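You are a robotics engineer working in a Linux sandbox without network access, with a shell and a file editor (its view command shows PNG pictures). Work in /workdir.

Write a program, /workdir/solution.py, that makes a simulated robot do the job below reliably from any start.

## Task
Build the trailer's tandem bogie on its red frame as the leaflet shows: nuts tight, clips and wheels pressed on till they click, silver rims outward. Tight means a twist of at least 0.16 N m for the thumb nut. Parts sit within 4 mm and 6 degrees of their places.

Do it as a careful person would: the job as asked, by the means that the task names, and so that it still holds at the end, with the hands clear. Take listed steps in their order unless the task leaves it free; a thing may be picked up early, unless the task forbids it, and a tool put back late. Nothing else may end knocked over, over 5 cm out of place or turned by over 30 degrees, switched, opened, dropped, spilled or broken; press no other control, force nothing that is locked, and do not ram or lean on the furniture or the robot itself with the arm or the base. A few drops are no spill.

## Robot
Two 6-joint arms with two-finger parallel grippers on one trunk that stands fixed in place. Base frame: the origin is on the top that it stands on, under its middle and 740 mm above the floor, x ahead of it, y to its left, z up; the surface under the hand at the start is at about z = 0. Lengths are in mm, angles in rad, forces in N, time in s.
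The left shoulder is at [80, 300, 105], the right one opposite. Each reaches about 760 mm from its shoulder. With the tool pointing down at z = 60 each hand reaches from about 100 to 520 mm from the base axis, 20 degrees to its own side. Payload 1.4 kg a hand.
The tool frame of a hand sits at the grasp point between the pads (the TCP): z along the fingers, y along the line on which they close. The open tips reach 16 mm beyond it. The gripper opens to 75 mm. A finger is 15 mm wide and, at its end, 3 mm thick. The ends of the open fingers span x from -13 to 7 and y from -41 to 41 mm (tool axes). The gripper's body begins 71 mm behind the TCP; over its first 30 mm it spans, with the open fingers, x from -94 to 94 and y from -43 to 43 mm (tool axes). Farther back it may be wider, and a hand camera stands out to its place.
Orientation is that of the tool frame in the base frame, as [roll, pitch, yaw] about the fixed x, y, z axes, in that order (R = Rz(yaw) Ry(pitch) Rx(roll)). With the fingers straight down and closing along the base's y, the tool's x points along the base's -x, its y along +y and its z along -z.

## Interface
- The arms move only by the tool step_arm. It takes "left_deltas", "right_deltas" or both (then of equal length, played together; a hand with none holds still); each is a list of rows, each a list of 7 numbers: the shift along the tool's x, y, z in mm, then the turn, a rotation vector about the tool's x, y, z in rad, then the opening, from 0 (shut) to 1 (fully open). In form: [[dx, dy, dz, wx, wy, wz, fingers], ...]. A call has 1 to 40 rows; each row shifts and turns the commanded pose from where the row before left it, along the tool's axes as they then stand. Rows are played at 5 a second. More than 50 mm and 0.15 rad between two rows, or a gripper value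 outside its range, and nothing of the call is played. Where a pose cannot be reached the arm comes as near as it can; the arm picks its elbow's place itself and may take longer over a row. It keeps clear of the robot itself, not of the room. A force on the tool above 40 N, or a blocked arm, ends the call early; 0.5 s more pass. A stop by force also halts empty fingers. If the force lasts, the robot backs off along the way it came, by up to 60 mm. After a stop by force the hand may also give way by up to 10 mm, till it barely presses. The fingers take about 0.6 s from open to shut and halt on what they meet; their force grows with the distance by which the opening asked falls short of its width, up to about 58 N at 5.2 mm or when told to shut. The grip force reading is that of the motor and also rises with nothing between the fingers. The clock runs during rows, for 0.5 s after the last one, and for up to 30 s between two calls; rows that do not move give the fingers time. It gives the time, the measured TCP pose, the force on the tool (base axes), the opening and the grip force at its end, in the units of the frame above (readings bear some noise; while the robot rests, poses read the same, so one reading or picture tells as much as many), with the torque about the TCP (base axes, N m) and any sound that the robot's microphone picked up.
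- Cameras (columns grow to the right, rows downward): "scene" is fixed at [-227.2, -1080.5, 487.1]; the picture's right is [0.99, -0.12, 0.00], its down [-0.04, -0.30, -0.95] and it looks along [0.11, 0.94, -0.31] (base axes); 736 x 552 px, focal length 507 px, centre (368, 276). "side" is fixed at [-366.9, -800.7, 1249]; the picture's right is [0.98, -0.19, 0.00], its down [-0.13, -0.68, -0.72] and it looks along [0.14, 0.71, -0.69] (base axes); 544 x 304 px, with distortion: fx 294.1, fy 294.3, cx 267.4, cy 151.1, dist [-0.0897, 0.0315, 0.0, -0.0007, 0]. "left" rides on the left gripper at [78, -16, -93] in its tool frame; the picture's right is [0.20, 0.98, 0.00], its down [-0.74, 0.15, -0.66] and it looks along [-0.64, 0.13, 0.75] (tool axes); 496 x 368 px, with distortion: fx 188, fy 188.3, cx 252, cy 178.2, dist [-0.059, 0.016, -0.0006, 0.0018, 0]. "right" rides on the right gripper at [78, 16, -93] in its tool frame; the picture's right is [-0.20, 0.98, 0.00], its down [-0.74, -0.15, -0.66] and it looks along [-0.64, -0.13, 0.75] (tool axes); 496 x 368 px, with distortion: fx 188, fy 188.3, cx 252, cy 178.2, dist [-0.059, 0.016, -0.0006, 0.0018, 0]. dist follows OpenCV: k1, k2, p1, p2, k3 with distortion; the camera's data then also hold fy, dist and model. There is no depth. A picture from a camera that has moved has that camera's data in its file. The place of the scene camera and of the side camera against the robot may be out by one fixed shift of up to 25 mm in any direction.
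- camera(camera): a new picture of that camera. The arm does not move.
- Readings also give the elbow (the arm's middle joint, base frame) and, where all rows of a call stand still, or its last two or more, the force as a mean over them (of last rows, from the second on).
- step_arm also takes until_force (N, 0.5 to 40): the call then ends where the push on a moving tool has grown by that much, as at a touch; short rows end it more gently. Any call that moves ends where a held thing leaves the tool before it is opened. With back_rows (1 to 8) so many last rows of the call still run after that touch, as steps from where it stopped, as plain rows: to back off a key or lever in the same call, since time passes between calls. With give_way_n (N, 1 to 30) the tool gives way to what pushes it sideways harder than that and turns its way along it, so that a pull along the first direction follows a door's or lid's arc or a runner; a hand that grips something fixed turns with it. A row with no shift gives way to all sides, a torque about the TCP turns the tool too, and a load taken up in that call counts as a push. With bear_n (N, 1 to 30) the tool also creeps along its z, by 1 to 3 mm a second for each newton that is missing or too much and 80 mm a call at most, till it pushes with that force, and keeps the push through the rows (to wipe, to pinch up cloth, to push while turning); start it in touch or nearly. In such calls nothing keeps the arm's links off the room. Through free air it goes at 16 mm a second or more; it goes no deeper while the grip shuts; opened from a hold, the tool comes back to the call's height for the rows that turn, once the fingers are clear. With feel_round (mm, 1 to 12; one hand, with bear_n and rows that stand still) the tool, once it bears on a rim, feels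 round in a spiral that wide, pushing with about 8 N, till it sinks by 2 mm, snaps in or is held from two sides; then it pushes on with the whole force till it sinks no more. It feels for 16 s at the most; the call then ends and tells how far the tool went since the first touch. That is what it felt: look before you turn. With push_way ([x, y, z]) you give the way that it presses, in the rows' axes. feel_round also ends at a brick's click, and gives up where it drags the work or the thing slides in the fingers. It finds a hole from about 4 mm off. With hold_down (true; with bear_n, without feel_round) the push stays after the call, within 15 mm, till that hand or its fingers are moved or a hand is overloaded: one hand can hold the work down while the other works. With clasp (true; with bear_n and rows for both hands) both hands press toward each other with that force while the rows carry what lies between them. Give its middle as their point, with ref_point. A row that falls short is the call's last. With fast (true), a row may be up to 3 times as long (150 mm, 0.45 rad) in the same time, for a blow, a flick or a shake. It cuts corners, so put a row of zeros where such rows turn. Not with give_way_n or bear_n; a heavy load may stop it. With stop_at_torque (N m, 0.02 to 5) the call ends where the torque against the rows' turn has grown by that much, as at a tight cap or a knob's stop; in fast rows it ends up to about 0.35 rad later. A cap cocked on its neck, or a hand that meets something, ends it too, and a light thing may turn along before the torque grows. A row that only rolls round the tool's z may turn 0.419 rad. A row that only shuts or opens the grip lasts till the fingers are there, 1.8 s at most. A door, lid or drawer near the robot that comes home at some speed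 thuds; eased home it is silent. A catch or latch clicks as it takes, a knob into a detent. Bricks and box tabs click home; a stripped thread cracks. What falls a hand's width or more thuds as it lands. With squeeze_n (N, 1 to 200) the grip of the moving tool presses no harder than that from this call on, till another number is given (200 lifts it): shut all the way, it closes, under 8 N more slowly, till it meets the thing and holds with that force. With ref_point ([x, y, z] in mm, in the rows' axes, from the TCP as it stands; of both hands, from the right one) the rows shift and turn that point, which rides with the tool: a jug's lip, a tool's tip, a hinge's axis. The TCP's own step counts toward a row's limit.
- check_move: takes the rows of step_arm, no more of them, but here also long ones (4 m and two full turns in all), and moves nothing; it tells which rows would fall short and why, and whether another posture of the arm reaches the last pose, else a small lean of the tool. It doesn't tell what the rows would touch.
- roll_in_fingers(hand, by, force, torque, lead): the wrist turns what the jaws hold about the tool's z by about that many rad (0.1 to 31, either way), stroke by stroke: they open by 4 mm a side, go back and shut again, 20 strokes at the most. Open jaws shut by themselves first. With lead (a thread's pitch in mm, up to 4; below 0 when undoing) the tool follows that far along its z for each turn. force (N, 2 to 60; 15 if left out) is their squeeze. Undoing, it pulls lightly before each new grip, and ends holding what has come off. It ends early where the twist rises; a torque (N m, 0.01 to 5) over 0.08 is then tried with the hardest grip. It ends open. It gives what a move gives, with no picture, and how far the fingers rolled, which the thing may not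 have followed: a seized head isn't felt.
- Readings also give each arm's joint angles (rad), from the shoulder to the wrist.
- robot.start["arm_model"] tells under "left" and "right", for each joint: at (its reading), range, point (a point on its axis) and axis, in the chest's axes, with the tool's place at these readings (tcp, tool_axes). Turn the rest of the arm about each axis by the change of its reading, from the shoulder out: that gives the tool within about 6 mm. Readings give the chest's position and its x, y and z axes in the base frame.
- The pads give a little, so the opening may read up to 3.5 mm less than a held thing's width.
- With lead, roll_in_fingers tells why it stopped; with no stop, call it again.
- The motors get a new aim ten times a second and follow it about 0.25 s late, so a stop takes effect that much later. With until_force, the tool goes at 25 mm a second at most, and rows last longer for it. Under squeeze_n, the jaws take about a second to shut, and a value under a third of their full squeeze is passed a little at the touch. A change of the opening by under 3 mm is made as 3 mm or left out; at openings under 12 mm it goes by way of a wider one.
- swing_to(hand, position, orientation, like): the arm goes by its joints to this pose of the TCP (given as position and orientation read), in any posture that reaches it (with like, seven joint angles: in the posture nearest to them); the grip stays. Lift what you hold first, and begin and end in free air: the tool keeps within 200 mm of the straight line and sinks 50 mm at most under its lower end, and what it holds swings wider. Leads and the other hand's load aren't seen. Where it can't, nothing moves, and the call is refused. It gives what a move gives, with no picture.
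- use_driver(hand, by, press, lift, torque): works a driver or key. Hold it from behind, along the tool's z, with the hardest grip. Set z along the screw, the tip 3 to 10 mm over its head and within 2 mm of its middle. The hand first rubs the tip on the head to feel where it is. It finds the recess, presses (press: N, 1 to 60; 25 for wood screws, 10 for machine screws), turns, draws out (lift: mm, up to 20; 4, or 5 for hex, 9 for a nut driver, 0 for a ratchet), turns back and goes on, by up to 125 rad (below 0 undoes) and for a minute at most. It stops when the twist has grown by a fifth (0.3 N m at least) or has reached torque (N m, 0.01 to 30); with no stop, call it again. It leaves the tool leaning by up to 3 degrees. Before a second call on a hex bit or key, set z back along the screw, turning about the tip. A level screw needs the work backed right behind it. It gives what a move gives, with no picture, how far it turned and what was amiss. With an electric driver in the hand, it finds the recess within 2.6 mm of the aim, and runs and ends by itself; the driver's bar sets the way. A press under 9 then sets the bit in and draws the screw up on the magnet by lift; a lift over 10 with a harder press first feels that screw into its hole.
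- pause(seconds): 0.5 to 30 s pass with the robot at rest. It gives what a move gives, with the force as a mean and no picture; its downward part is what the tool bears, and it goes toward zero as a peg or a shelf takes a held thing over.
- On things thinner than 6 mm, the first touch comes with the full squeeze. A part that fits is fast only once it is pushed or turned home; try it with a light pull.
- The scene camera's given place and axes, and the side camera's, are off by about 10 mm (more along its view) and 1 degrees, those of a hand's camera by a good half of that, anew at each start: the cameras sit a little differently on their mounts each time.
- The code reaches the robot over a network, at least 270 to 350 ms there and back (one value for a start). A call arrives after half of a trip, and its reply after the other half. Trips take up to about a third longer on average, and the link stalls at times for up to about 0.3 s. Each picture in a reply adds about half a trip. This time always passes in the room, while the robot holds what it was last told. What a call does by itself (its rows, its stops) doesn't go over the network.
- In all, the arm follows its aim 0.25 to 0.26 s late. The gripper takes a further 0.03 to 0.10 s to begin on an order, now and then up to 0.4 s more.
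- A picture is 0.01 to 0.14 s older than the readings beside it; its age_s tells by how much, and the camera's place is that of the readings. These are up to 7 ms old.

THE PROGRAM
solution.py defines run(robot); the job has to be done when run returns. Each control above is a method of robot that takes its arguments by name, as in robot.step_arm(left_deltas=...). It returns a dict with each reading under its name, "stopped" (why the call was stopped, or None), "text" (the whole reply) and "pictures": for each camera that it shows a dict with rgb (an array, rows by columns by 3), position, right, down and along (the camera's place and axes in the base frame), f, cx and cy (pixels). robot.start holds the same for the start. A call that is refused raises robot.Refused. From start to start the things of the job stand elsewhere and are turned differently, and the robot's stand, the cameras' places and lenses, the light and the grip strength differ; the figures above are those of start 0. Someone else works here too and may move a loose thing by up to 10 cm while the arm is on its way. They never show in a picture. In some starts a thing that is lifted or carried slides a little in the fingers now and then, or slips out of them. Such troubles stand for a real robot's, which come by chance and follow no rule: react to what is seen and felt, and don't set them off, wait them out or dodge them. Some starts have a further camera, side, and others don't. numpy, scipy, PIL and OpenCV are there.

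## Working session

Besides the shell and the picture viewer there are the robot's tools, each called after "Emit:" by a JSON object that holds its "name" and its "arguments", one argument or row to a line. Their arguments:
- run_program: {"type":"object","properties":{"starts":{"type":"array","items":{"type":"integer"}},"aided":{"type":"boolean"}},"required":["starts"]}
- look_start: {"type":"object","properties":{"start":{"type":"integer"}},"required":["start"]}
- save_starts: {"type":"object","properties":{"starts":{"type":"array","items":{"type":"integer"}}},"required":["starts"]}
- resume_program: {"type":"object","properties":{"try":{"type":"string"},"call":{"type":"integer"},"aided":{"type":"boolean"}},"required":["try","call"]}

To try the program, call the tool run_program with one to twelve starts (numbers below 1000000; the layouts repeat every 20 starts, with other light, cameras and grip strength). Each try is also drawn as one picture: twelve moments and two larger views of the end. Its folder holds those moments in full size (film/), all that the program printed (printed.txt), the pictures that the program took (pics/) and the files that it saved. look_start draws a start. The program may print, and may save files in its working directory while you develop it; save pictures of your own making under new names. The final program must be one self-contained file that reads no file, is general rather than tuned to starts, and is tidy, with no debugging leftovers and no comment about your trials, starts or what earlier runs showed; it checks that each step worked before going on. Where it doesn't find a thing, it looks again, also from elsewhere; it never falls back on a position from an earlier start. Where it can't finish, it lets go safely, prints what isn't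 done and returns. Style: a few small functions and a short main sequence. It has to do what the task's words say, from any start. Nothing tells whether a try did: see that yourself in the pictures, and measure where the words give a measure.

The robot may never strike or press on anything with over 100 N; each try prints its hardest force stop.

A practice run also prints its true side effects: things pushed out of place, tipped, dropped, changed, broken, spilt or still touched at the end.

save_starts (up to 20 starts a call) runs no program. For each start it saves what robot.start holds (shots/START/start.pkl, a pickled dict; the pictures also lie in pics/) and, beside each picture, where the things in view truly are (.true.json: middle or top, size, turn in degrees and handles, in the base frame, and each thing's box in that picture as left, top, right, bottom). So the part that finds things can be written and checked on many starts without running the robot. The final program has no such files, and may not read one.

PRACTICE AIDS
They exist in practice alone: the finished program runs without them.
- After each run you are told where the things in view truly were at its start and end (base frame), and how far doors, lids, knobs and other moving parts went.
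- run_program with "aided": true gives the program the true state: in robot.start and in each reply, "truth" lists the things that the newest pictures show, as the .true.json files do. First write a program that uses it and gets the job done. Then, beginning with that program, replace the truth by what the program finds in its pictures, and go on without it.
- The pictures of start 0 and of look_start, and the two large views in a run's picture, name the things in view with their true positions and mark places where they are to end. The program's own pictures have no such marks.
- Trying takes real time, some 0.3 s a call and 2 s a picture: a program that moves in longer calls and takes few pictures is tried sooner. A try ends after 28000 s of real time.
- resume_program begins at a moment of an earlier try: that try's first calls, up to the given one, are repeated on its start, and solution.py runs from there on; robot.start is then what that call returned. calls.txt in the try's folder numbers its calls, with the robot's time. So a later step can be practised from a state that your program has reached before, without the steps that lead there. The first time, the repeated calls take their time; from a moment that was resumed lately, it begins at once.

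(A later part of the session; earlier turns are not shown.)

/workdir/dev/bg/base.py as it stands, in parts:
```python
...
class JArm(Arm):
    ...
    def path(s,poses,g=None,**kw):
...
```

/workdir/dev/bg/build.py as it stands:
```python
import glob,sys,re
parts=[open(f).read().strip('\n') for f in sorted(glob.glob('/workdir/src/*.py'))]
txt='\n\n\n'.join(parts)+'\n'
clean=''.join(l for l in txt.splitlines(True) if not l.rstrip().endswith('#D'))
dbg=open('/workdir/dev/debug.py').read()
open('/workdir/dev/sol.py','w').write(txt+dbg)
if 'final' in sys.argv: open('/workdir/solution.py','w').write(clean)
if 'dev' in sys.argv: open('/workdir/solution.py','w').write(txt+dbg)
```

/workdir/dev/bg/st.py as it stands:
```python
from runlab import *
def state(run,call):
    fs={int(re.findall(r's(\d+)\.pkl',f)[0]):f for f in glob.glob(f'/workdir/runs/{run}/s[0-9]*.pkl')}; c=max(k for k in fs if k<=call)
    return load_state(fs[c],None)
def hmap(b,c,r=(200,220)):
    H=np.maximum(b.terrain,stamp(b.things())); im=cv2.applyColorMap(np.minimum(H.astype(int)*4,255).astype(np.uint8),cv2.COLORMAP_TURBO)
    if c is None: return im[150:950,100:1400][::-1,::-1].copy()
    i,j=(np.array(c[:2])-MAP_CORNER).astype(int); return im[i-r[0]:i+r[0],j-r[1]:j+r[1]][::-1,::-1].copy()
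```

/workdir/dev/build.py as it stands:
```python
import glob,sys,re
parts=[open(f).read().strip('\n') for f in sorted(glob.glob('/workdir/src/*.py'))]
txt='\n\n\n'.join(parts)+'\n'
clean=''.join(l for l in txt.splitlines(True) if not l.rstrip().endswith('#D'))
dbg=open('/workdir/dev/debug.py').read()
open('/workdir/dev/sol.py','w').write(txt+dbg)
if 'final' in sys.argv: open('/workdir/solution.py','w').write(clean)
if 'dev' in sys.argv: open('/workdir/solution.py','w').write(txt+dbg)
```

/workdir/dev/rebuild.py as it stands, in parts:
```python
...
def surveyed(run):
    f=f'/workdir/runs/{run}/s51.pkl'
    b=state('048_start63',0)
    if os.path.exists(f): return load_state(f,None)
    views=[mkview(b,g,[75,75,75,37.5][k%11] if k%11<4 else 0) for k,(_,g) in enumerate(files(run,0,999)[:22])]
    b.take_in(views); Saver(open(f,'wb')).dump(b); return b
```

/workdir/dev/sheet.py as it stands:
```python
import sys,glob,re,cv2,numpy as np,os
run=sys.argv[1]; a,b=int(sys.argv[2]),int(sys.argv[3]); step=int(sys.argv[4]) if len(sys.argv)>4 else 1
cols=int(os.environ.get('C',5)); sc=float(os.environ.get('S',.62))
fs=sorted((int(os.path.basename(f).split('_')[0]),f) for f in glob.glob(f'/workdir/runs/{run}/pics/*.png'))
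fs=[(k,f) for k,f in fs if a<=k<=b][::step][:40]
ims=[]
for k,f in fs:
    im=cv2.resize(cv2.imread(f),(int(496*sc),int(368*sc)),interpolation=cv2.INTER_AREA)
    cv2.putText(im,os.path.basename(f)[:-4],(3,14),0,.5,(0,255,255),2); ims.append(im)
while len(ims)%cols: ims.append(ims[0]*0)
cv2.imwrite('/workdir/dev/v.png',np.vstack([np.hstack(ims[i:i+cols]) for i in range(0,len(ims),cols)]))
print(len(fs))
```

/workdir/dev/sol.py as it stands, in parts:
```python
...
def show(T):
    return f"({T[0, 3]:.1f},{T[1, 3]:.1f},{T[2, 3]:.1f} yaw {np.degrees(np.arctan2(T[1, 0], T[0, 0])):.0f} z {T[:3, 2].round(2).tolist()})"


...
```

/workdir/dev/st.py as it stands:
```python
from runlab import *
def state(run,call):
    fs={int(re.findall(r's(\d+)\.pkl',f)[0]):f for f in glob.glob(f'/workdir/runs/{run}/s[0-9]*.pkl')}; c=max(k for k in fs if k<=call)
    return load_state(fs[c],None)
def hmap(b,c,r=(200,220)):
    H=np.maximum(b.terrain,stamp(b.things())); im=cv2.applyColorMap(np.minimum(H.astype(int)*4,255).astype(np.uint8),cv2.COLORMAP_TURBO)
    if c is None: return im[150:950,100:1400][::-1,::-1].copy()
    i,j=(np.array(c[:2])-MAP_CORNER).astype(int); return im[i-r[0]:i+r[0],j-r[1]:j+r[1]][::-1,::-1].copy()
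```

```bash
cd /workdir; cat src/h_bench.py src/e_finding.py
```

```text
# ---------------------------------------------------------------- what is known of the table

SURVEY = np.array([[20, -20, 110, 80, -5, -10], [45, 25, 65, 75, 0, -80], [45, -15, 115, 80, 30, -110],
                   [-20, -30, 120, 65, 0, -80], [-35, -5, 95, 80, 0, -85], [-25, 5, 90, 75, -10, 65],
                   [-40, -15, 85, 80, -45, 90], [-45, 5, 105, 80, -55, 100], [-15, 15, 90, 70, -45, 90],
                   [25, 0, 110, 55, -35, 100], [35, 20, 75, 75, -10, 100]]) * DEG
PARK = np.array([-70, -20, 112, 80, 0, 0]) * DEG


def mirrored(arm, q):
    """The right arm's joint angles as they are for this arm."""
    return q * [-arm.sign, 1, 1, 1, -arm.sign, -arm.sign]


def retire(arm):
    """Parks an arm that is high over the table."""
    with suppress(Trouble):
        arm.follow(mirrored(arm, np.array([SURVEY[0], PARK])))


def shaken(by):
    """The survey's joint angles, changed at random by up to some degrees."""
    return SURVEY + RNG.uniform(-by, by, SURVEY.shape) * [1, 0, 0, 0, 0, 1] * DEG


def survey(arm, angles):
    """Pictures of the arm's half of the table, the first three with open fingers."""
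    views = []
    arm.wake()
    for k, q in enumerate(angles):
        arm.fingers = WIDEST * (1 if k < 3 else .5 if k < 4 else 0)
        with suppress(Trouble):
            arm.follow([mirrored(arm, q)])
        views.append(arm.look())
    retire(arm)
    return views


class Bench:
    """The arms, the frame, the parts and the heights of everything else."""

    def __init__(self, robot):
        self.arms = Arm(robot, "left"), Arm(robot, "right")
        self.parts, self.homes, self.shunned, self.mistaken, self.suspects = [], [], [], [], []
        self.frame = self.terrain = self.busy = self.last_seen = None
        self.step, self.frame_sought, self.standard, self.margin = 0, -2, SURE, 6

    def look_over(self):
        retire(self.arms[1])
        self.take_in([view for arm in self.arms for view in survey(arm, shaken(4 * (self.step > 1)))])

    def take_in(self, views):
        """Calibrates the arms by the frame, then better by the parts as well, and finds everything."""
        for arm in self.arms:
            measure_fingers(arm, [view for view in views if view.arm is arm])
        marks = [(FRAME, find_frame(views))]
        self.frame = calibrate(self.arms, views, marks, (doubts(20, 4), doubts(6, 1), doubts(0, 0)))[0]
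        self.take_stock(views, (AXLE, SPRING, CLIP, NUT))
        marks = self.things(*[part for part in self.parts if part.kind is WHEEL or part.quality < SURE])
        self.frame = calibrate(self.arms, views, marks, (doubts(3, 1), doubts(0, 0)))[0]
        self.take_stock(views, 2 * (WHEEL, AXLE, SPRING, CLIP, NUT, WASHER))
        self.terrain = carve(views)
        self.forget(self.things())
        open_up(self.terrain)
        cradles = [(CRADLE, lying(*wheel.pose[:2, 3], heading(wheel.pose[:, 2]))) for wheel in self.loose(WHEEL)]
        self.terrain = np.maximum(self.terrain, stamp(cradles))
        for part in self.parts:  #D
            log("found", part.kind.name, show(part.pose), round(part.quality, 2), round(part.silver, 2))  #D

    def take_stock(self, views, kinds):
        """Finds the cradled wheels, and then the parts of some kinds."""
        self.parts = []
        for pair in find_parts(PAIR, views, self.things(), 2):
            middle = shift(CRADLE_FLOOR * Z) @ levelled(PAIR, pair.pose)
            self.parts += [Part(WHEEL, middle @ shift(z * Z), pair.quality + .1) for z in CRADLED]
            log("pair", show(pair.pose), round(pair.quality, 2))  #D
        for kind in kinds:
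            self.search(kind, views)

    def forget(self, things):
        """Takes known things and their shadows out of the terrain."""
        for shape, T in things:
            shadow = widened(stamp([(shape, T)]), 20 if shape is WHEEL.shape else 14 if shape is FRAME else 7)
            self.terrain[(shadow > 0) & np.isin(self.terrain, LEVELS)] = 0

    def trim(self):
        """Gives up a little of the margin that tall things have in the terrain."""
        if self.margin:
            self.terrain = np.where(self.terrain > 40, cv2.erode(self.terrain, np.ones((5, 5))), self.terrain)
            self.margin -= 2

    def things(self, *but):
        carried = [arm.part for arm in self.arms] + list(but)
        return [(FRAME, self.frame)] + [(part.kind.shape, part.pose) for part in self.parts if part not in carried]

    def room(self, *but):
        return Room(self.terrain, self.things(*but))

    def near(self, point, but=None):
        """The known things that may hide something near a point."""
        return [(shape, T) for shape, T in self.things(but) if length(place(T) - point) < shape.radius + 90]

    def bogie(self):
        """The frame with the parts that are known to sit on it."""
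        return Assembly([(FRAME, SAME)] + [(p.kind.shape, p.kind.seats[p.seat]) for p in self.parts if p.checked])

    def unfinished(self):
        return [kind for kind in KINDS if sum(p.kind is kind and p.checked for p in self.parts) < len(kind.seats)]

    def loose(self, kind):
        return [part for part in self.parts if part.kind is kind and part.seat is None]

    def free_seats(self, kind):
        return [k for k in range(len(kind.seats)) if not any(p.kind is kind and p.seat == k for p in self.parts)]

    def seat_under(self, part):
        """The free seat that a loose part lies on, if any."""
        kind, bounds = part.kind, (9, 9, 32) if part.kind is WHEEL else 20
        offsets = place(inv(self.frame @ kind.seats) @ part.pose)
        return next((k for k in self.free_seats(kind) if length(offsets[k] / bounds) < 1), None)

    def search(self, kind, views, fallen=False):
        """Adds as many of the missing parts of a kind as the views show; surer ones oust doubtful ones.

        A fallen part may lie on the bogie, or be back where it was taken from."""
        doubtful = [part for part in self.parts if part.quality < SURE]
        wanted = len(kind.seats) - sum(part.kind is kind and part not in doubtful for part in self.parts)
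        perches = [(FRAME, self.frame)] if fallen else []
        found = find_parts(kind, views, self.things(*doubtful) + self.mistaken, wanted, perches) if wanted else []
        if fallen:
            seats = [] if self.loose(kind) else self.frame @ kind.seats[self.free_seats(kind)]
            found += self.look_at(kind, [*seats, *(T for other, T in self.homes if other is kind)], views)
        for part in found:
            part.pose = turned_to(kind, part.pose, Z)
        kept = distinct(found + doubtful, [], 0)
        spare = [part for part in kept if part.kind is kind][wanted:]
        self.parts = [part for part in self.parts if part not in doubtful]
        self.parts += [part for part in kept if part not in spare]
        for part in self.loose(WHEEL):
            if not part.silver:
                turn_silver_up(part, views, self.near(place(part.pose), part))

    def look_at(self, kind, poses, views):
        """The parts of a kind that are in about these poses."""
        found = []
        for T in poses:
            seeing = views_of(place(T), views, [], 6)
            found += [refit(Part(kind, T), seeing, self.near(place(T)))] if len(seeing) > 1 else []
            log("likely", kind.name, show(T), len(seeing), [(show(p.pose), round(p.quality, 2)) for p in found[-1:]])  #D
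            found = [part for part in found if part.quality > SURE and part.pose[2, 3] > T[2, 3] - 8]
        return distinct(found, [(part.kind.shape, part.pose) for part in self.parts if part.kind is kind], 0)

    def nearest_arm(self, point):
        return min(self.arms, key=lambda arm: length(place(arm.base) - point))

    def use(self, arm):
        """Parks the other arm."""
        if arm is self.busy:
            return
        if self.busy:
            room = self.room()
            self.busy.rise(room)
            self.busy.follow(self.busy.route(room, mirrored(self.busy, PARK)))
        if arm:
            arm.wake()
        self.busy = arm

    def put(self, part, seat, fast):
        part.seat, part.pose, part.tries, part.fast = seat, self.frame @ part.kind.seats[seat], 0, fast

    def move_frame(self, T):
        self.frame = T
        for part in self.parts:
            if part.seat is not None:
                part.pose = T @ part.kind.seats[part.seat]
# ---------------------------------------------------------------- finding the parts

SURE = .5


class Part:
    def __init__(self, kind, pose, quality=1):
        self.kind, self.pose, self.quality = kind, pose, quality
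        self.seat = self.bound = None
        self.seen_by, self.silver, self.tries, self.fast, self.checked = [], 0, 0, False, False


def bottom(shape, T):
    return apply(T, shape.corners)[..., 2].min(-1)


def upright(kind, T):
    """For a round part that doesn't lie flat, the same pose with its y axis as steep as it gets."""
    return T @ turn(Z, np.arctan2(-T[2, 0], T[2, 1])) if kind.round and abs(T[2, 2]) < .9 else T


def levelled(kind, T):
    """The nearest pose in which the part stands square on the table."""
    T = upright(kind, T)
    k = abs(T[2, :3]).argmax()
    axis = np.cross(T[:3, k] * np.sign(T[2, k]), Z)
    T = nudge(T, np.r_[0, 0, 0, unit(axis) * np.arcsin(length(axis))])
    return shift(-bottom(kind.shape, T) * Z) @ T


def turned_to(kind, T, way):
    """For a part whose two faces have the same shape but not the same use, the pose with its z more along a way."""
    return T @ FLIP if kind in (NUT, WHEEL) and T[:3, 2] @ way < 0 else T


def views_of(point, views, screens, most):
    """The nearest views that show a point."""
    seeing = [view for view in views if view.clear.ravel()[view.cells(apply(inv(view.pose), [point]))[0]]
              and not any(shape.hides(place(inv(T) @ view.pose), apply(inv(T), [point]))[0] for shape, T in screens)]
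    far = np.array([length(place(view.pose) - point) for view in seeing])
    return [seeing[k] for k in np.argsort(far)[:most] if far[k] < 2 * far.min()]


def plausibility(kind, T):
    """Less than 1 for a part that leans, lies in an unusual way, or by the table's dark borders."""
    usual = (1 if abs(upright(kind, T)[2, :3]).max() > .9999 else .94) * (1 if kind.round or T[2, 2] > .7 else .97)
    inland = 1 - .3 * ramp(max(-440 - T[1, 3], T[1, 3] - 560, 120 - T[0, 3]), 0, 50)
    return usual * inland * ramp(bottom(kind.shape, T), -12, -4)


def presence(shape, T, views, screens, doubt, expected=None):
    """Fits a pose that is nearly known; returns it with how well edges and paints agree."""
    T, share, _ = refine([(shape, view) for view in views], T, doubt, expected, (4, 3, 2, 2), screens)
    return T, share ** .6 * max(likeness(shape, T[None], views)[0] / len(views), 0) ** .4


def fit_pose(kind, T, views, screens, leaning):
    """Fits a loose part's pose from near T, square on its support or free to lean."""
    level = levelled(kind, T)
    T = upright(kind, T) if leaning else shift(place(T) - place(level)) @ level
    doubt = doubts((9, 9, 2), (6, 6, 20) if leaning else (.01, .01, 20))
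    T, quality = presence(kind.shape, T, views, screens, doubt, level)
    return Part(kind, upright(kind, T), quality * plausibility(kind, T))


def polish(part, views, screens):
    """Fits a part again from poses round its own, lest the fit rest on wrong edges."""
    for size in (3, 1.5):
        starts = nudge(part.pose, RNG.standard_normal((8, 6)) * doubts((size, size, size / 2), (0, 0, size)))
        part = surest([part, *(fit_pose(part.kind, T, views, screens, False) for T in starts)])
    return part


def agreement(part, views, screens):
    """How well a pose agrees with the views if each of them may be out by a little."""
    shape, total = part.kind.shape, 0
    for view in views:
        T = climb(shape, part.pose, [view], doubts(.8, (.1, .1, 1)), 4, 48)
        share = refine([(shape, view)], T, doubts(1, (.1, .1, 2)), None, (3, 2, 2), screens)[1]
        total += share ** .4 * max(likeness(shape, T[None], [view])[0], 0) ** .6
    return total / len(views) * plausibility(part.kind, part.pose)


def study(part, views, screens):
    """The best fit of a part in close views: first of its place, then of the way that it lies there."""
    kind, radius = part.kind, part.kind.shape.radius
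    part = surest(examine(kind, place(part.pose), views, screens, 6 + radius / 8, [part.pose]))
    rivals = [part, *examine(kind, place(part.pose), views, screens, radius / 6)]
    rivals += [polish(rival, views, screens) for rival in rivals[:len(kind.rests) + 1]]
    way = max(rivals, key=lambda rival: agreement(rival, views, screens)).pose
    return surest(rival for rival in rivals if abs(abs(rival.pose[2, 2]) - abs(way[2, 2])) < .01
                  and (kind.round or rival.pose[:3, 2] @ way[:3, 2] > .99))


def refit(part, views, screens):
    """The fit of a part that is expected in some pose; a wheel that is plainly there needs no study."""
    if part.kind is not WHEEL:
        return study(part, views, screens)
    found = Part(WHEEL, *presence(WHEEL.shape, part.pose, views, screens, doubts((2, 2, .3), (.2, .2, 3))))
    studied = study(part, views, screens) if found.quality < SURE else found
    return studied if studied.quality > found.quality + .1 else found


def surest(parts):
    return max(parts, key=lambda part: part.quality)


def best_guess(kind, rests, point, spread, views, lean=0):
    """The resting pose, near a point or on the table under it, in which the paints fit best; and how well."""
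    count = 200 if kind.shape.radius < 20 and not lean else 600
    poses = turn(Y, RNG.uniform(-lean, lean, count)) @ np.array(rests)[RNG.integers(len(rests), size=count)]
    x, y, z = (point + RNG.uniform(-spread, spread, (count, 3)) * [1, 1, .5]).T
    floor = -bottom(kind.shape, poses)
    z = np.where(np.arange(count) % 2, z.clip(floor - 4), floor + RNG.choice([0, 0, 8], count))
    poses = lying(x, y, RNG.uniform(0, 2 * np.pi, count), z) @ poses
    T = poses[likeness(kind.shape, poses, views[:4]).argmax()]
    step = np.clip(spread / 3, 1.2, 8)
    T = climb(kind.shape, T, views, doubts((step, step, min(step, 3)), (10 * lean, 10 * lean, 10)), 7, 64)
    return T, likeness(kind.shape, T[None], views)[0] / len(views)


def examine(kind, point, views, screens, spread, guesses=()):
    """Fits of a part that lies in any pose near a point; first those in which it rests square."""
    guesses = [*guesses, *(best_guess(kind, [rest], point, spread, views)[0] for rest in kind.rests)]
    square = [fit_pose(kind, T, views, screens, False) for T in guesses]
    guesses = [part.pose for part in square]
    guesses += [best_guess(kind, kind.rests, point, spread, views, 1)[0] for _ in range(2)]
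    guesses = [climb(kind.shape, T, views, doubts(2 + kind.shape.radius / 25, (16, 16, 5)), 9, 96) for T in guesses]
    return square + [fit_pose(kind, T, views, screens, True) for T in guesses]


SEARCHED = np.stack(np.meshgrid(np.arange(50., 700, 4), np.arange(-560., 640, 4), [0], indexing="ij"), -1)[:, :, 0]


def hot_spots(kind, views, floor, free, most):
    """Where, in the free cells of a floor of some height, the views agree on a patch of the part's paint."""
    points = (SEARCHED + (place(levelled(kind, kind.rests[0])) + (floor + 3) * Z)).astype(np.float32)
    total, weight = 0, 1e-6
    for view in views:
        seen = apply(inv(view.pose).astype(np.float32), points)
        cells = view.cells(seen)
        w = view.clear.ravel()[cells] / (seen ** 2).sum(-1)
        total, weight = total + w * (view.maps[kind.paint].ravel()[cells] + 100.) / 200, weight + w
    blur, share = np.ptp(kind.shape.corners, axis=0).min() / 12 + .5, total / weight * free
    evidence = cv2.GaussianBlur(share, (0, 0), blur) - cv2.GaussianBlur(share, (0, 0), 4 * blur)
    reach = int(kind.shape.radius / 8) * 2 + 3
    peaks = (evidence == cv2.dilate(evidence, np.ones((reach, reach)))) & (evidence > .04)
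    return list(points[peaks][np.argsort(-evidence[peaks])][:most].astype(float))


def find_parts(kind, views, others, most, perches=()):
    """The parts of a kind that the views show on the table or on some perches, the surest first.

    Others and perches are the (shape, pose) of known things."""
    screens, tops = [(shape, T) for shape, T in others if shape.radius > 40], widened(stamp(perches), 25)
    bare = above(widened(stamp([(shape, T) for shape, T in others if shape is not FRAME]), 4), SEARCHED) == 0
    bare &= np.any([length(SEARCHED - place(view.pose)) < 440 for view in views], 0)
    spots, rough, found = hot_spots(kind, views, 0, bare, 30), [], []
    for floor in (30, 52) if perches else ():
        spots += hot_spots(kind, views, floor, above(tops, SEARCHED) < 0, 8)
    for point in spots:
        seeing = views_of(point, views, screens, 6)
        for _ in range(3 if len(seeing) > 1 else 0):
            T, fit = best_guess(kind, kind.rests, point, kind.shape.radius * .55, seeing)
            rough.append(Part(kind, T, fit * plausibility(kind, T)))
    for k, part in enumerate(distinct(rough, others, .17)[:24]):
        seeing = views_of(place(part.pose), views, screens, 8)
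        if seeing and (k < most + 5 or len(distinct(found, others, SURE)) < most):
            found.append(surest(examine(kind, place(part.pose), seeing, screens, kind.shape.radius / 5)))
    resting = [part for part in found if above(tops, apply(part.pose, kind.shape.corners)).min() < 30]
    return distinct(resting, others, .33)[:most]


def distinct(parts, others, least):
    """Those parts of some quality that lie neither in a known thing nor in a surer part."""
    kept = []
    for part in sorted(parts, key=lambda part: -part.quality):
        shape, taken = part.kind.shape, others + [(other.kind.shape, other.pose) for other in kept]
        if part.quality > least and not any(overlap(shape, part.pose, *other) for other in taken):
            kept.append(part)
    return kept


def overlap(shape, T, other, pose):
    """Whether a good part of one body lies within another."""
    if length(place(T) - place(pose)) < min(shape.radius, other.radius) / 2:
        return True
    return (other.depth(apply(inv(pose) @ T, shape.skin(400)[0])) > -1.5).mean() > .2


HUB, TYRE = lathe((9, 13), (13, 13), (17, 13), sides=16), lathe((27, 13), (31, 13))


def shine(T, view, screens):
    """A picture's evidence that the hub on a wheel's +z side is the silver one, by how it stands out from the tyre."""
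    facing, tones = unit(place(inv(T) @ view.pose))[2], []
    for points in apply(T, HUB), apply(T, TYRE):
        cells = view.cells(apply(inv(view.pose), points))
        seen = view.clear.ravel()[cells] & (points[:, 2] > min(T[2, 3] - 24, 24))
        for shape, pose in screens:
            seen &= ~shape.hides(place(inv(pose) @ view.pose), apply(inv(pose), points), -3)
        if seen.sum() < 25:
            return 0
        tones.append(np.log(view.rgb.reshape(-1, 3)[cells[seen]].mean(1) + 6))
    contrast = np.percentile(tones[0], 80) - np.median(tones[1])
    return ramp(facing, .25, .55) * np.clip(contrast - min(.1 + 1.05 * facing, .8), -.4, .4)


def turn_silver_up(part, views, screens):
    """Turns a wheel's pose so that its z points out of the silver rim, by these views and, less so, by earlier ones."""
    evidence = sum(shine(part.pose, view, screens) - shine(part.pose @ FLIP, view, screens) for view in views)
    log("shine", round(evidence, 2), round(part.silver, 2), show(part.pose))  #D
    evidence += min(part.silver, 3) * .55
    part.pose, part.silver = part.pose if evidence >= 0 else part.pose @ FLIP, abs(evidence)
```

```bash
cd /workdir/dev; cat rebuild.py; C=6 S=.52 python sheet.py 058_start131 1150 1500 2; wc -l ../runs/058_start131/calls.txt; ls ../runs/058_start131/pics | wc -l
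```

```text
from st import *
import json,os
def files(run,a,b):
    fs=sorted((int(os.path.basename(f).split('_')[0]),f) for f in glob.glob(f'/workdir/runs/{run}/pics/*.png'))
    return [(k,f) for k,f in fs if a<=k<=b and k>0]
def mkview(b,f,opening):
    d=json.load(open(f[:-4]+'.json')); d['rgb']=cv2.imread(f)[...,::-1].copy()
    arm=b.arms['right' in f]; C=np.eye(4); C[:3,:3]=np.array([d['right'],d['down'],d['along']]).T; C[:3,3]=d['position']
    u,_,vt=np.linalg.svd(C[:3,:3]); C[:3,:3]=u@vt
    T=C@inv(Mechanism(arm.side).mount); arm.pan=None
    arm.read,arm.q=arm.read_joints({arm.side+'_position':place(T),arm.side+'_orientation':Rotation.from_matrix(T[:3,:3]).as_euler('xyz')})
    return View(arm,d,arm.q,opening)
def surveyed(run):
    f=f'/workdir/runs/{run}/s51.pkl'
    b=state('048_start63',0)
    if os.path.exists(f): return load_state(f,None)
    views=[mkview(b,g,[75,75,75,37.5][k%11] if k%11<4 else 0) for k,(_,g) in enumerate(files(run,0,999)[:22])]
    b.take_in(views); Saver(open(f,'wb')).dump(b); return b
27
2768 ../runs/058_start131/calls.txt
772
```

View /workdir/dev/v.png

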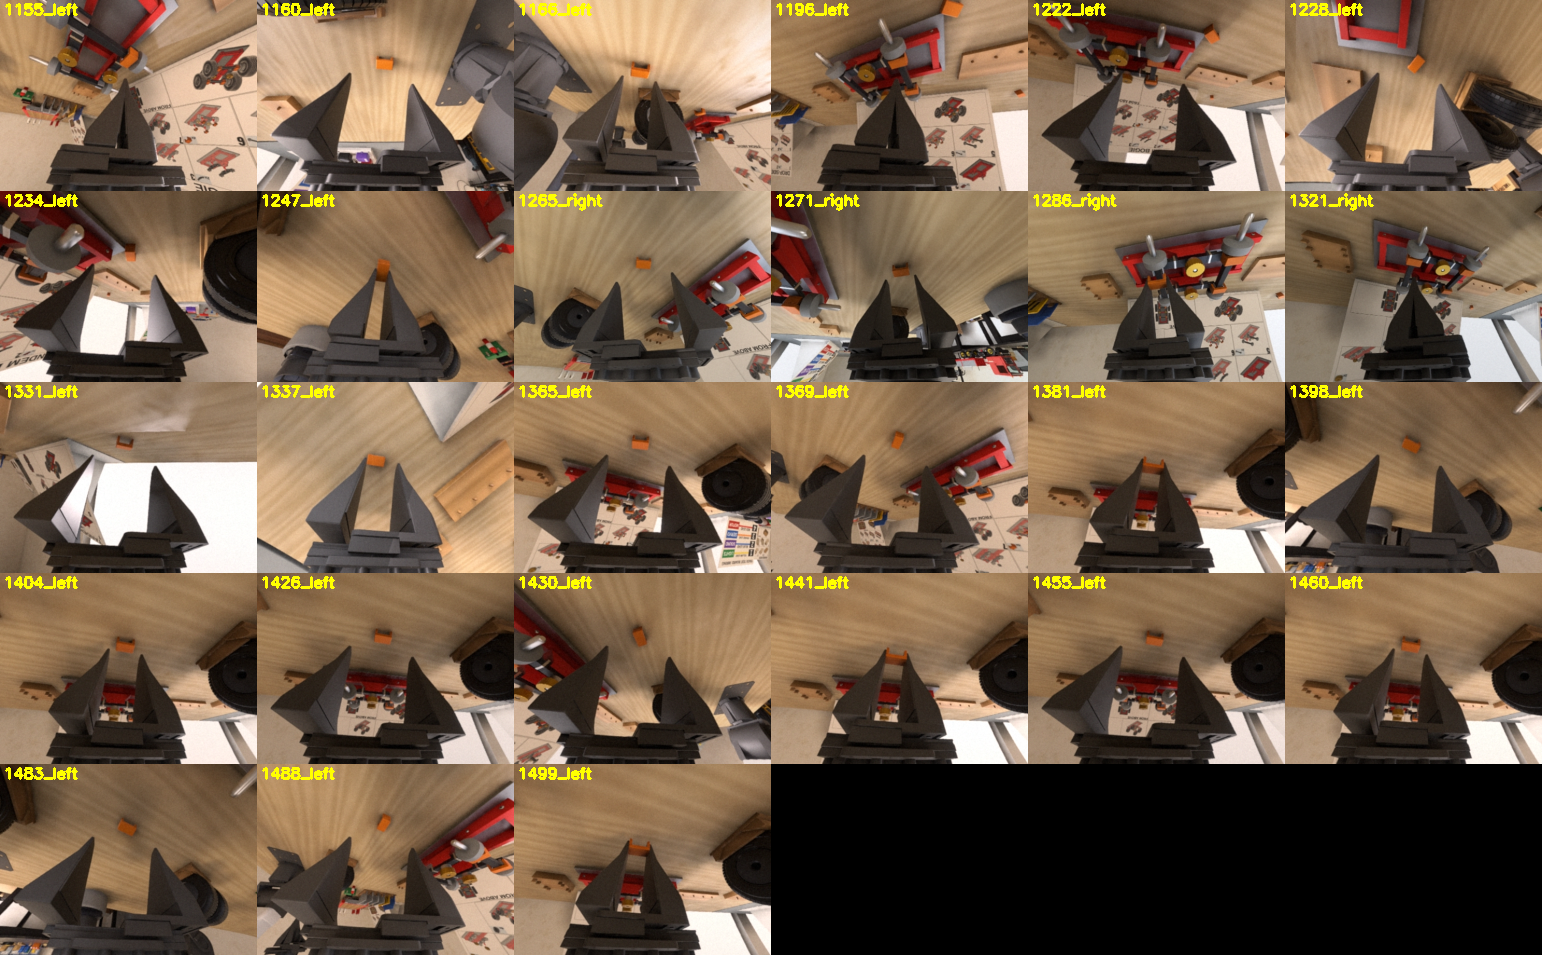

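```bash
cd /workdir/dev; cat > /tmp/z.py <<'E'
import cv2,glob,os,sys,numpy as np
run,a,b=sys.argv[1],int(sys.argv[2]),int(sys.argv[3])
fs=sorted((int(os.path.basename(f).split('_')[0]),f) for f in glob.glob(f'/workdir/runs/{run}/pics/*.png'))
fs=[(k,f) for k,f in fs if a<=k<=b]
ims=[]
for k,f in fs[:32]:
    im=cv2.imread(f)[70:190,190:330]; im=cv2.resize(im,None,fx=1.5,fy=1.5,interpolation=cv2.INTER_CUBIC)
    cv2.putText(im,os.path.basename(f)[:-4],(2,14),0,.5,(0,255,255),1); ims.append(im)
while len(ims)%8: ims.append(ims[0]*0)
cv2.imwrite('v.png',np.vstack([np.hstack(ims[i:i+8]) for i in range(0,len(ims),8)]))
E
python /tmp/z.py 058_start131 1325 1520; sed -n '1360,1400p' ../runs/058_start131/calls.txt | cut -c1-170
```

```text
1360 2551.8 s step_arm
1361 2552.2 s camera
1362 2556.0 s step_arm
1363 2560.0 s step_arm
1364 2560.3 s camera
1365 2561.6 s step_arm
1366 2562.6 s step_arm
1367 2563.7 s step_arm
1368 2564.7 s step_arm
1369 2566.1 s step_arm
1370 2570.0 s step_arm
1371 2572.1 s step_arm
1372 2572.4 s camera
1373 2573.8 s step_arm
1374 2574.8 s step_arm
1375 2575.9 s step_arm
1376 2576.9 s step_arm
1377 2578.0 s step_arm
1378 2579.0 s step_arm
1379 2580.1 s step_arm
1380 2581.6 s step_arm
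1381 2582.8 s step_arm
1382 2584.8 s step_arm
1383 2590.8 s step_arm
1384 2591.1 s camera
1385 2597.2 s step_arm
1386 2597.6 s camera
1387 2601.5 s step_arm
1388 2601.8 s camera
1389 2608.5 s step_arm
1390 2609.6 s step_arm
1391 2609.9 s camera
1392 2611.2 s step_arm
1393 2612.2 s step_arm
1394 2613.2 s step_arm
1395 2614.3 s step_arm
1396 2615.5 s step_arm
1397 2619.2 s step_arm
1398 2621.3 s step_arm
1399 2621.6 s camera
1400 2623.0 s step_arm
```

View /workdir/dev/v.png

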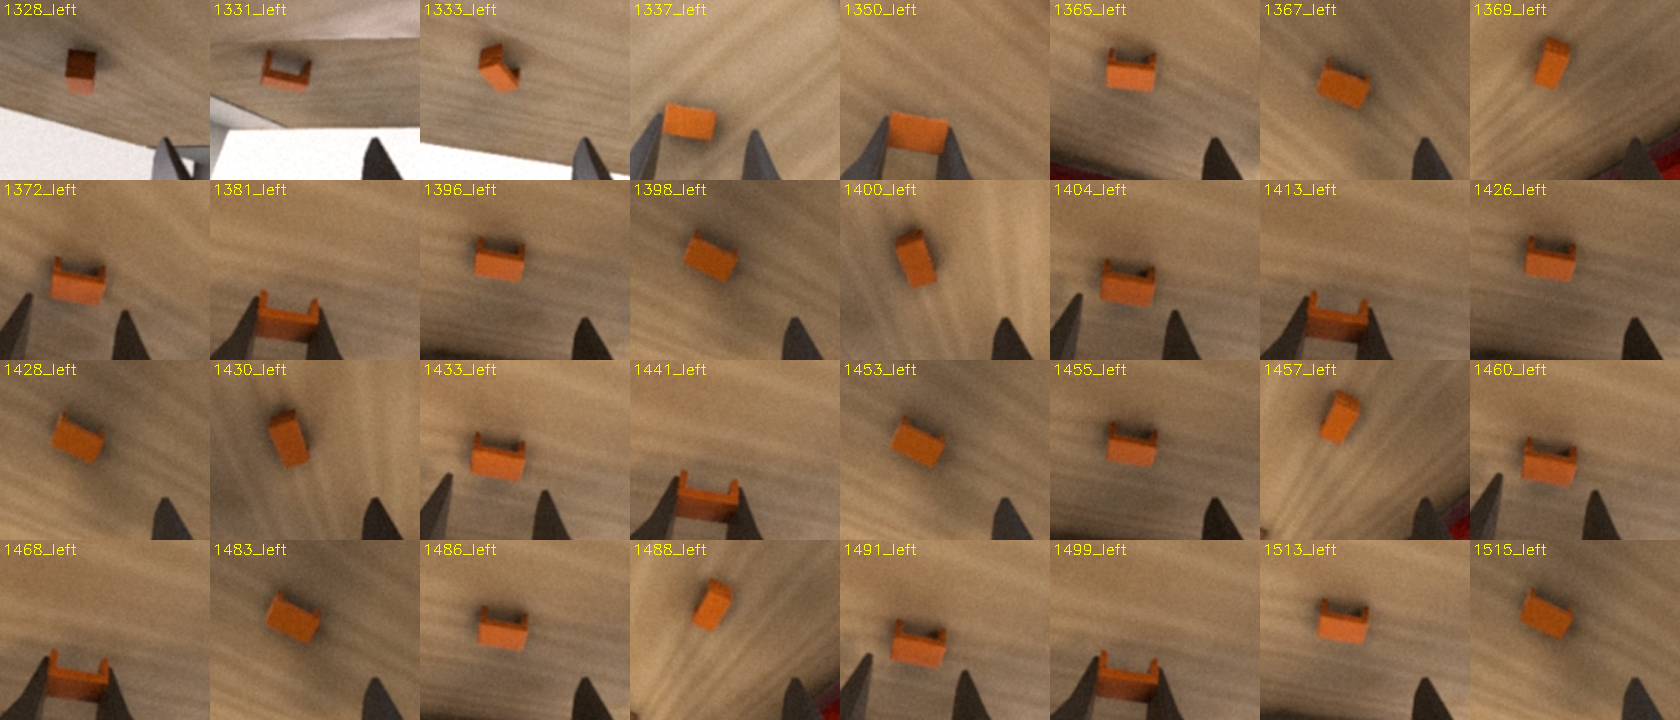

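```bash
cd /workdir; sed -n '/^class Kind/,$p' src/b_shapes.py
```

```text
class Kind:
    """One sort of part, about its own middle.

    A grip is (point between the pads, closing axis, width); the hand may come from any side of that axis,
    and the first grip is the one to mount it with. A part comes to its seat from "entry" mm away. "play" is how
    far the hand may stay above its planned height in picking, and how far the part may stop short of its seat."""

    def __init__(self, name, shape, paint, grips, seats, rests, flips, turns, entry, play):
        self.name, self.shape, self.paint, self.entry, self.play = name, shape, paint, entry, play
        self.seats, self.rests, self.round = np.array(seats), np.array(rests), turns > 2
        self.symmetries = np.concatenate([turn(Z, np.arange(turns) * 2 * np.pi / turns) @ F for F in (SAME, *flips)])
        self.widths = np.array([width for *_, width in grips for _ in (1, -1)], float)
        around = turn(Y, np.arange(APPROACHES) * 2 * np.pi / APPROACHES) @ shift(-PAD)
        self.grips = np.array([shift(point) @ ONTO[np.argmax(axis)] @ side @ around
                               for point, axis, _ in grips for side in (SAME, turn(Z, np.pi))])
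        fingers = apply(self.grips, finger_points(self.widths + 2)[:, None])
        self.usable = (shape.depth(fingers) < 0).all(-1)


SAME, FLIP, ON_X, ON_Y = np.eye(4), turn(X, np.pi), turn(Y, -np.pi / 2), turn(X, np.pi / 2)
ONTO = turn(Z, np.pi / 2), SAME, ON_Y
APPROACHES = 36
RAILS, AXLES, AXLE_HEIGHT = (-34, 34), (-52.4, 52.4), 57

FRAME = frame_shape()
SPRING = Kind("leaf spring", spring_shape(), DARK,
              [((0, 0, -3), X, 14), ((0, 0, -5), Z, 12)] + [((0, y, 10.7), Y, 16.5) for y in AXLES],
              [shift([x, 0, 51]) for x in RAILS], (SAME, ON_X, FLIP), [], 2, 38, (3, 9.5))
WASHER = Kind("washer", ring_shape(9, 4, 3.5, ANY, LIGHT, True), LIGHT, [((0, 0, 0), Y, 18)],
              [shift([x, 0, 56]) for x in RAILS], (SAME, ON_Y), [FLIP], 24, 27, (4, 6))
NUT = Kind("thumb nut", ring_shape(12.5, 5.4, 3.3, BRASS, BRASS, False), BRASS, [((0, 0, 0), Y, 25)],
           [shift([x, 0, 65.5]) for x in RAILS], (SAME, ON_Y), [], 24, 18, (4, 6.8))
AXLE = Kind("axle", axle_shape(), DARK, [((0, 0, 0), X, 10)],
            [shift([0, y, AXLE_HEIGHT]) @ turn(Z, np.pi / 2) @ ON_Y for y in AXLES], [ON_Y], [FLIP], 4, 21, (4, 8.5))
CLIP = Kind("clip", clip_shape(), ORANGE, [((0, 0, 1), Y, 24), ((0, 0, 1), X, 14)],
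            [shift([x, y, 60]) for x in RAILS for y in AXLES], (SAME, ON_X, ON_Y, FLIP), [], 2, 19, (4, 6))
WHEEL = Kind("wheel", wheel_shape(0), DARK, [((0, 25, 0), Z, 26)],
             [shift([72 * s, y, AXLE_HEIGHT]) @ turn(Z, s * np.pi / 2) @ ON_Y for s in (-1, 1) for y in AXLES],
             (ON_Y, SAME), [], 18, 40, (4, 8))
SPRING.usable[4:] &= apply(SPRING.grips[4:], FINGER_POINTS)[..., 2].min(-1) > 3.3
WHEEL.usable &= WHEEL.grips[..., 1, 2] < -.8
KINDS = SPRING, WASHER, NUT, AXLE, CLIP, WHEEL
CRADLE, CRADLED, CRADLE_FLOOR = Shape((box((-22, 22), (-40, 40), (0, 22)), ANY)), (-28.7, 28.7), 7
PAIR = copy(WHEEL)
PAIR.shape, PAIR.rests = wheel_shape(*CRADLED), WHEEL.rests[:1]
```

```bash
cd /workdir/dev; python build.py >/dev/null; ls ../runs/058_start131/ ; cat > /tmp/a.py <<'E'
from rebuild import *
b=surveyed('058_start131')
print(show(b.frame)); 
for p in b.parts: print(p.kind.name, show(p.pose), round(p.quality,2))
E
time PYTHONPATH=.:$PYTHONPATH python /tmp/a.py | tail -20
```

```text
calls.txt
film
film.png
pics
printed.txt
solution.py
found thumb nut (371.7,380.5,4.8 yaw 155 z [-0.0, -0.0, 1.0]) 0.68 0
found washer (333.5,96.0,4.0 yaw -155 z [0.0, 0.0, 1.0]) 0.68 0
found washer (507.2,301.1,7.1 yaw -50 z [-0.76, -0.65, 0.0]) 0.53 0
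(474.6,-0.2,-0.0 yaw 2 z [-0.0, 0.0, 1.0])
wheel (251.4,150.8,50.0 yaw 179 z [0.01, 1.0, 0.0]) 0.74
wheel (252.2,208.2,50.0 yaw 179 z [0.01, 1.0, 0.0]) 0.74
wheel (203.1,-219.6,50.0 yaw 165 z [-0.26, -0.97, 0.0]) 0.69
wheel (217.9,-164.2,50.0 yaw 165 z [-0.26, -0.97, 0.0]) 0.69
axle (261.6,-37.8,16.2 yaw 147 z [0.54, 0.84, -0.0]) 0.68
axle (576.4,-287.6,15.8 yaw 7 z [0.12, -0.99, -0.0]) 0.63
leaf spring (530.5,390.7,9.8 yaw -150 z [-0.0, -0.01, 1.0]) 0.64
leaf spring (431.1,301.5,7.1 yaw -47 z [-0.89, -0.46, -0.0]) 0.62
clip (383.3,132.2,6.6 yaw -15 z [0.0, 0.0, 1.0]) 0.69
clip (217.5,285.6,7.3 yaw 82 z [-0.0, 0.0, 1.0]) 0.64
clip (325.0,488.6,4.6 yaw 4 z [0.0, -0.0, 1.0]) 0.58
clip (650.6,339.8,4.8 yaw -51 z [0.0, 0.0, 1.0]) 0.53
thumb nut (373.4,201.9,5.8 yaw -60 z [0.0, -0.0, 1.0]) 0.7
thumb nut (371.7,380.5,4.8 yaw 155 z [-0.0, -0.0, 1.0]) 0.68
washer (333.5,96.0,4.0 yaw -155 z [0.0, 0.0, 1.0]) 0.68
washer (507.2,301.1,7.1 yaw -50 z [-0.76, -0.65, 0.0]) 0.53
real	1m57.485s
user	2m31.427s
sys	0m0.638s
```

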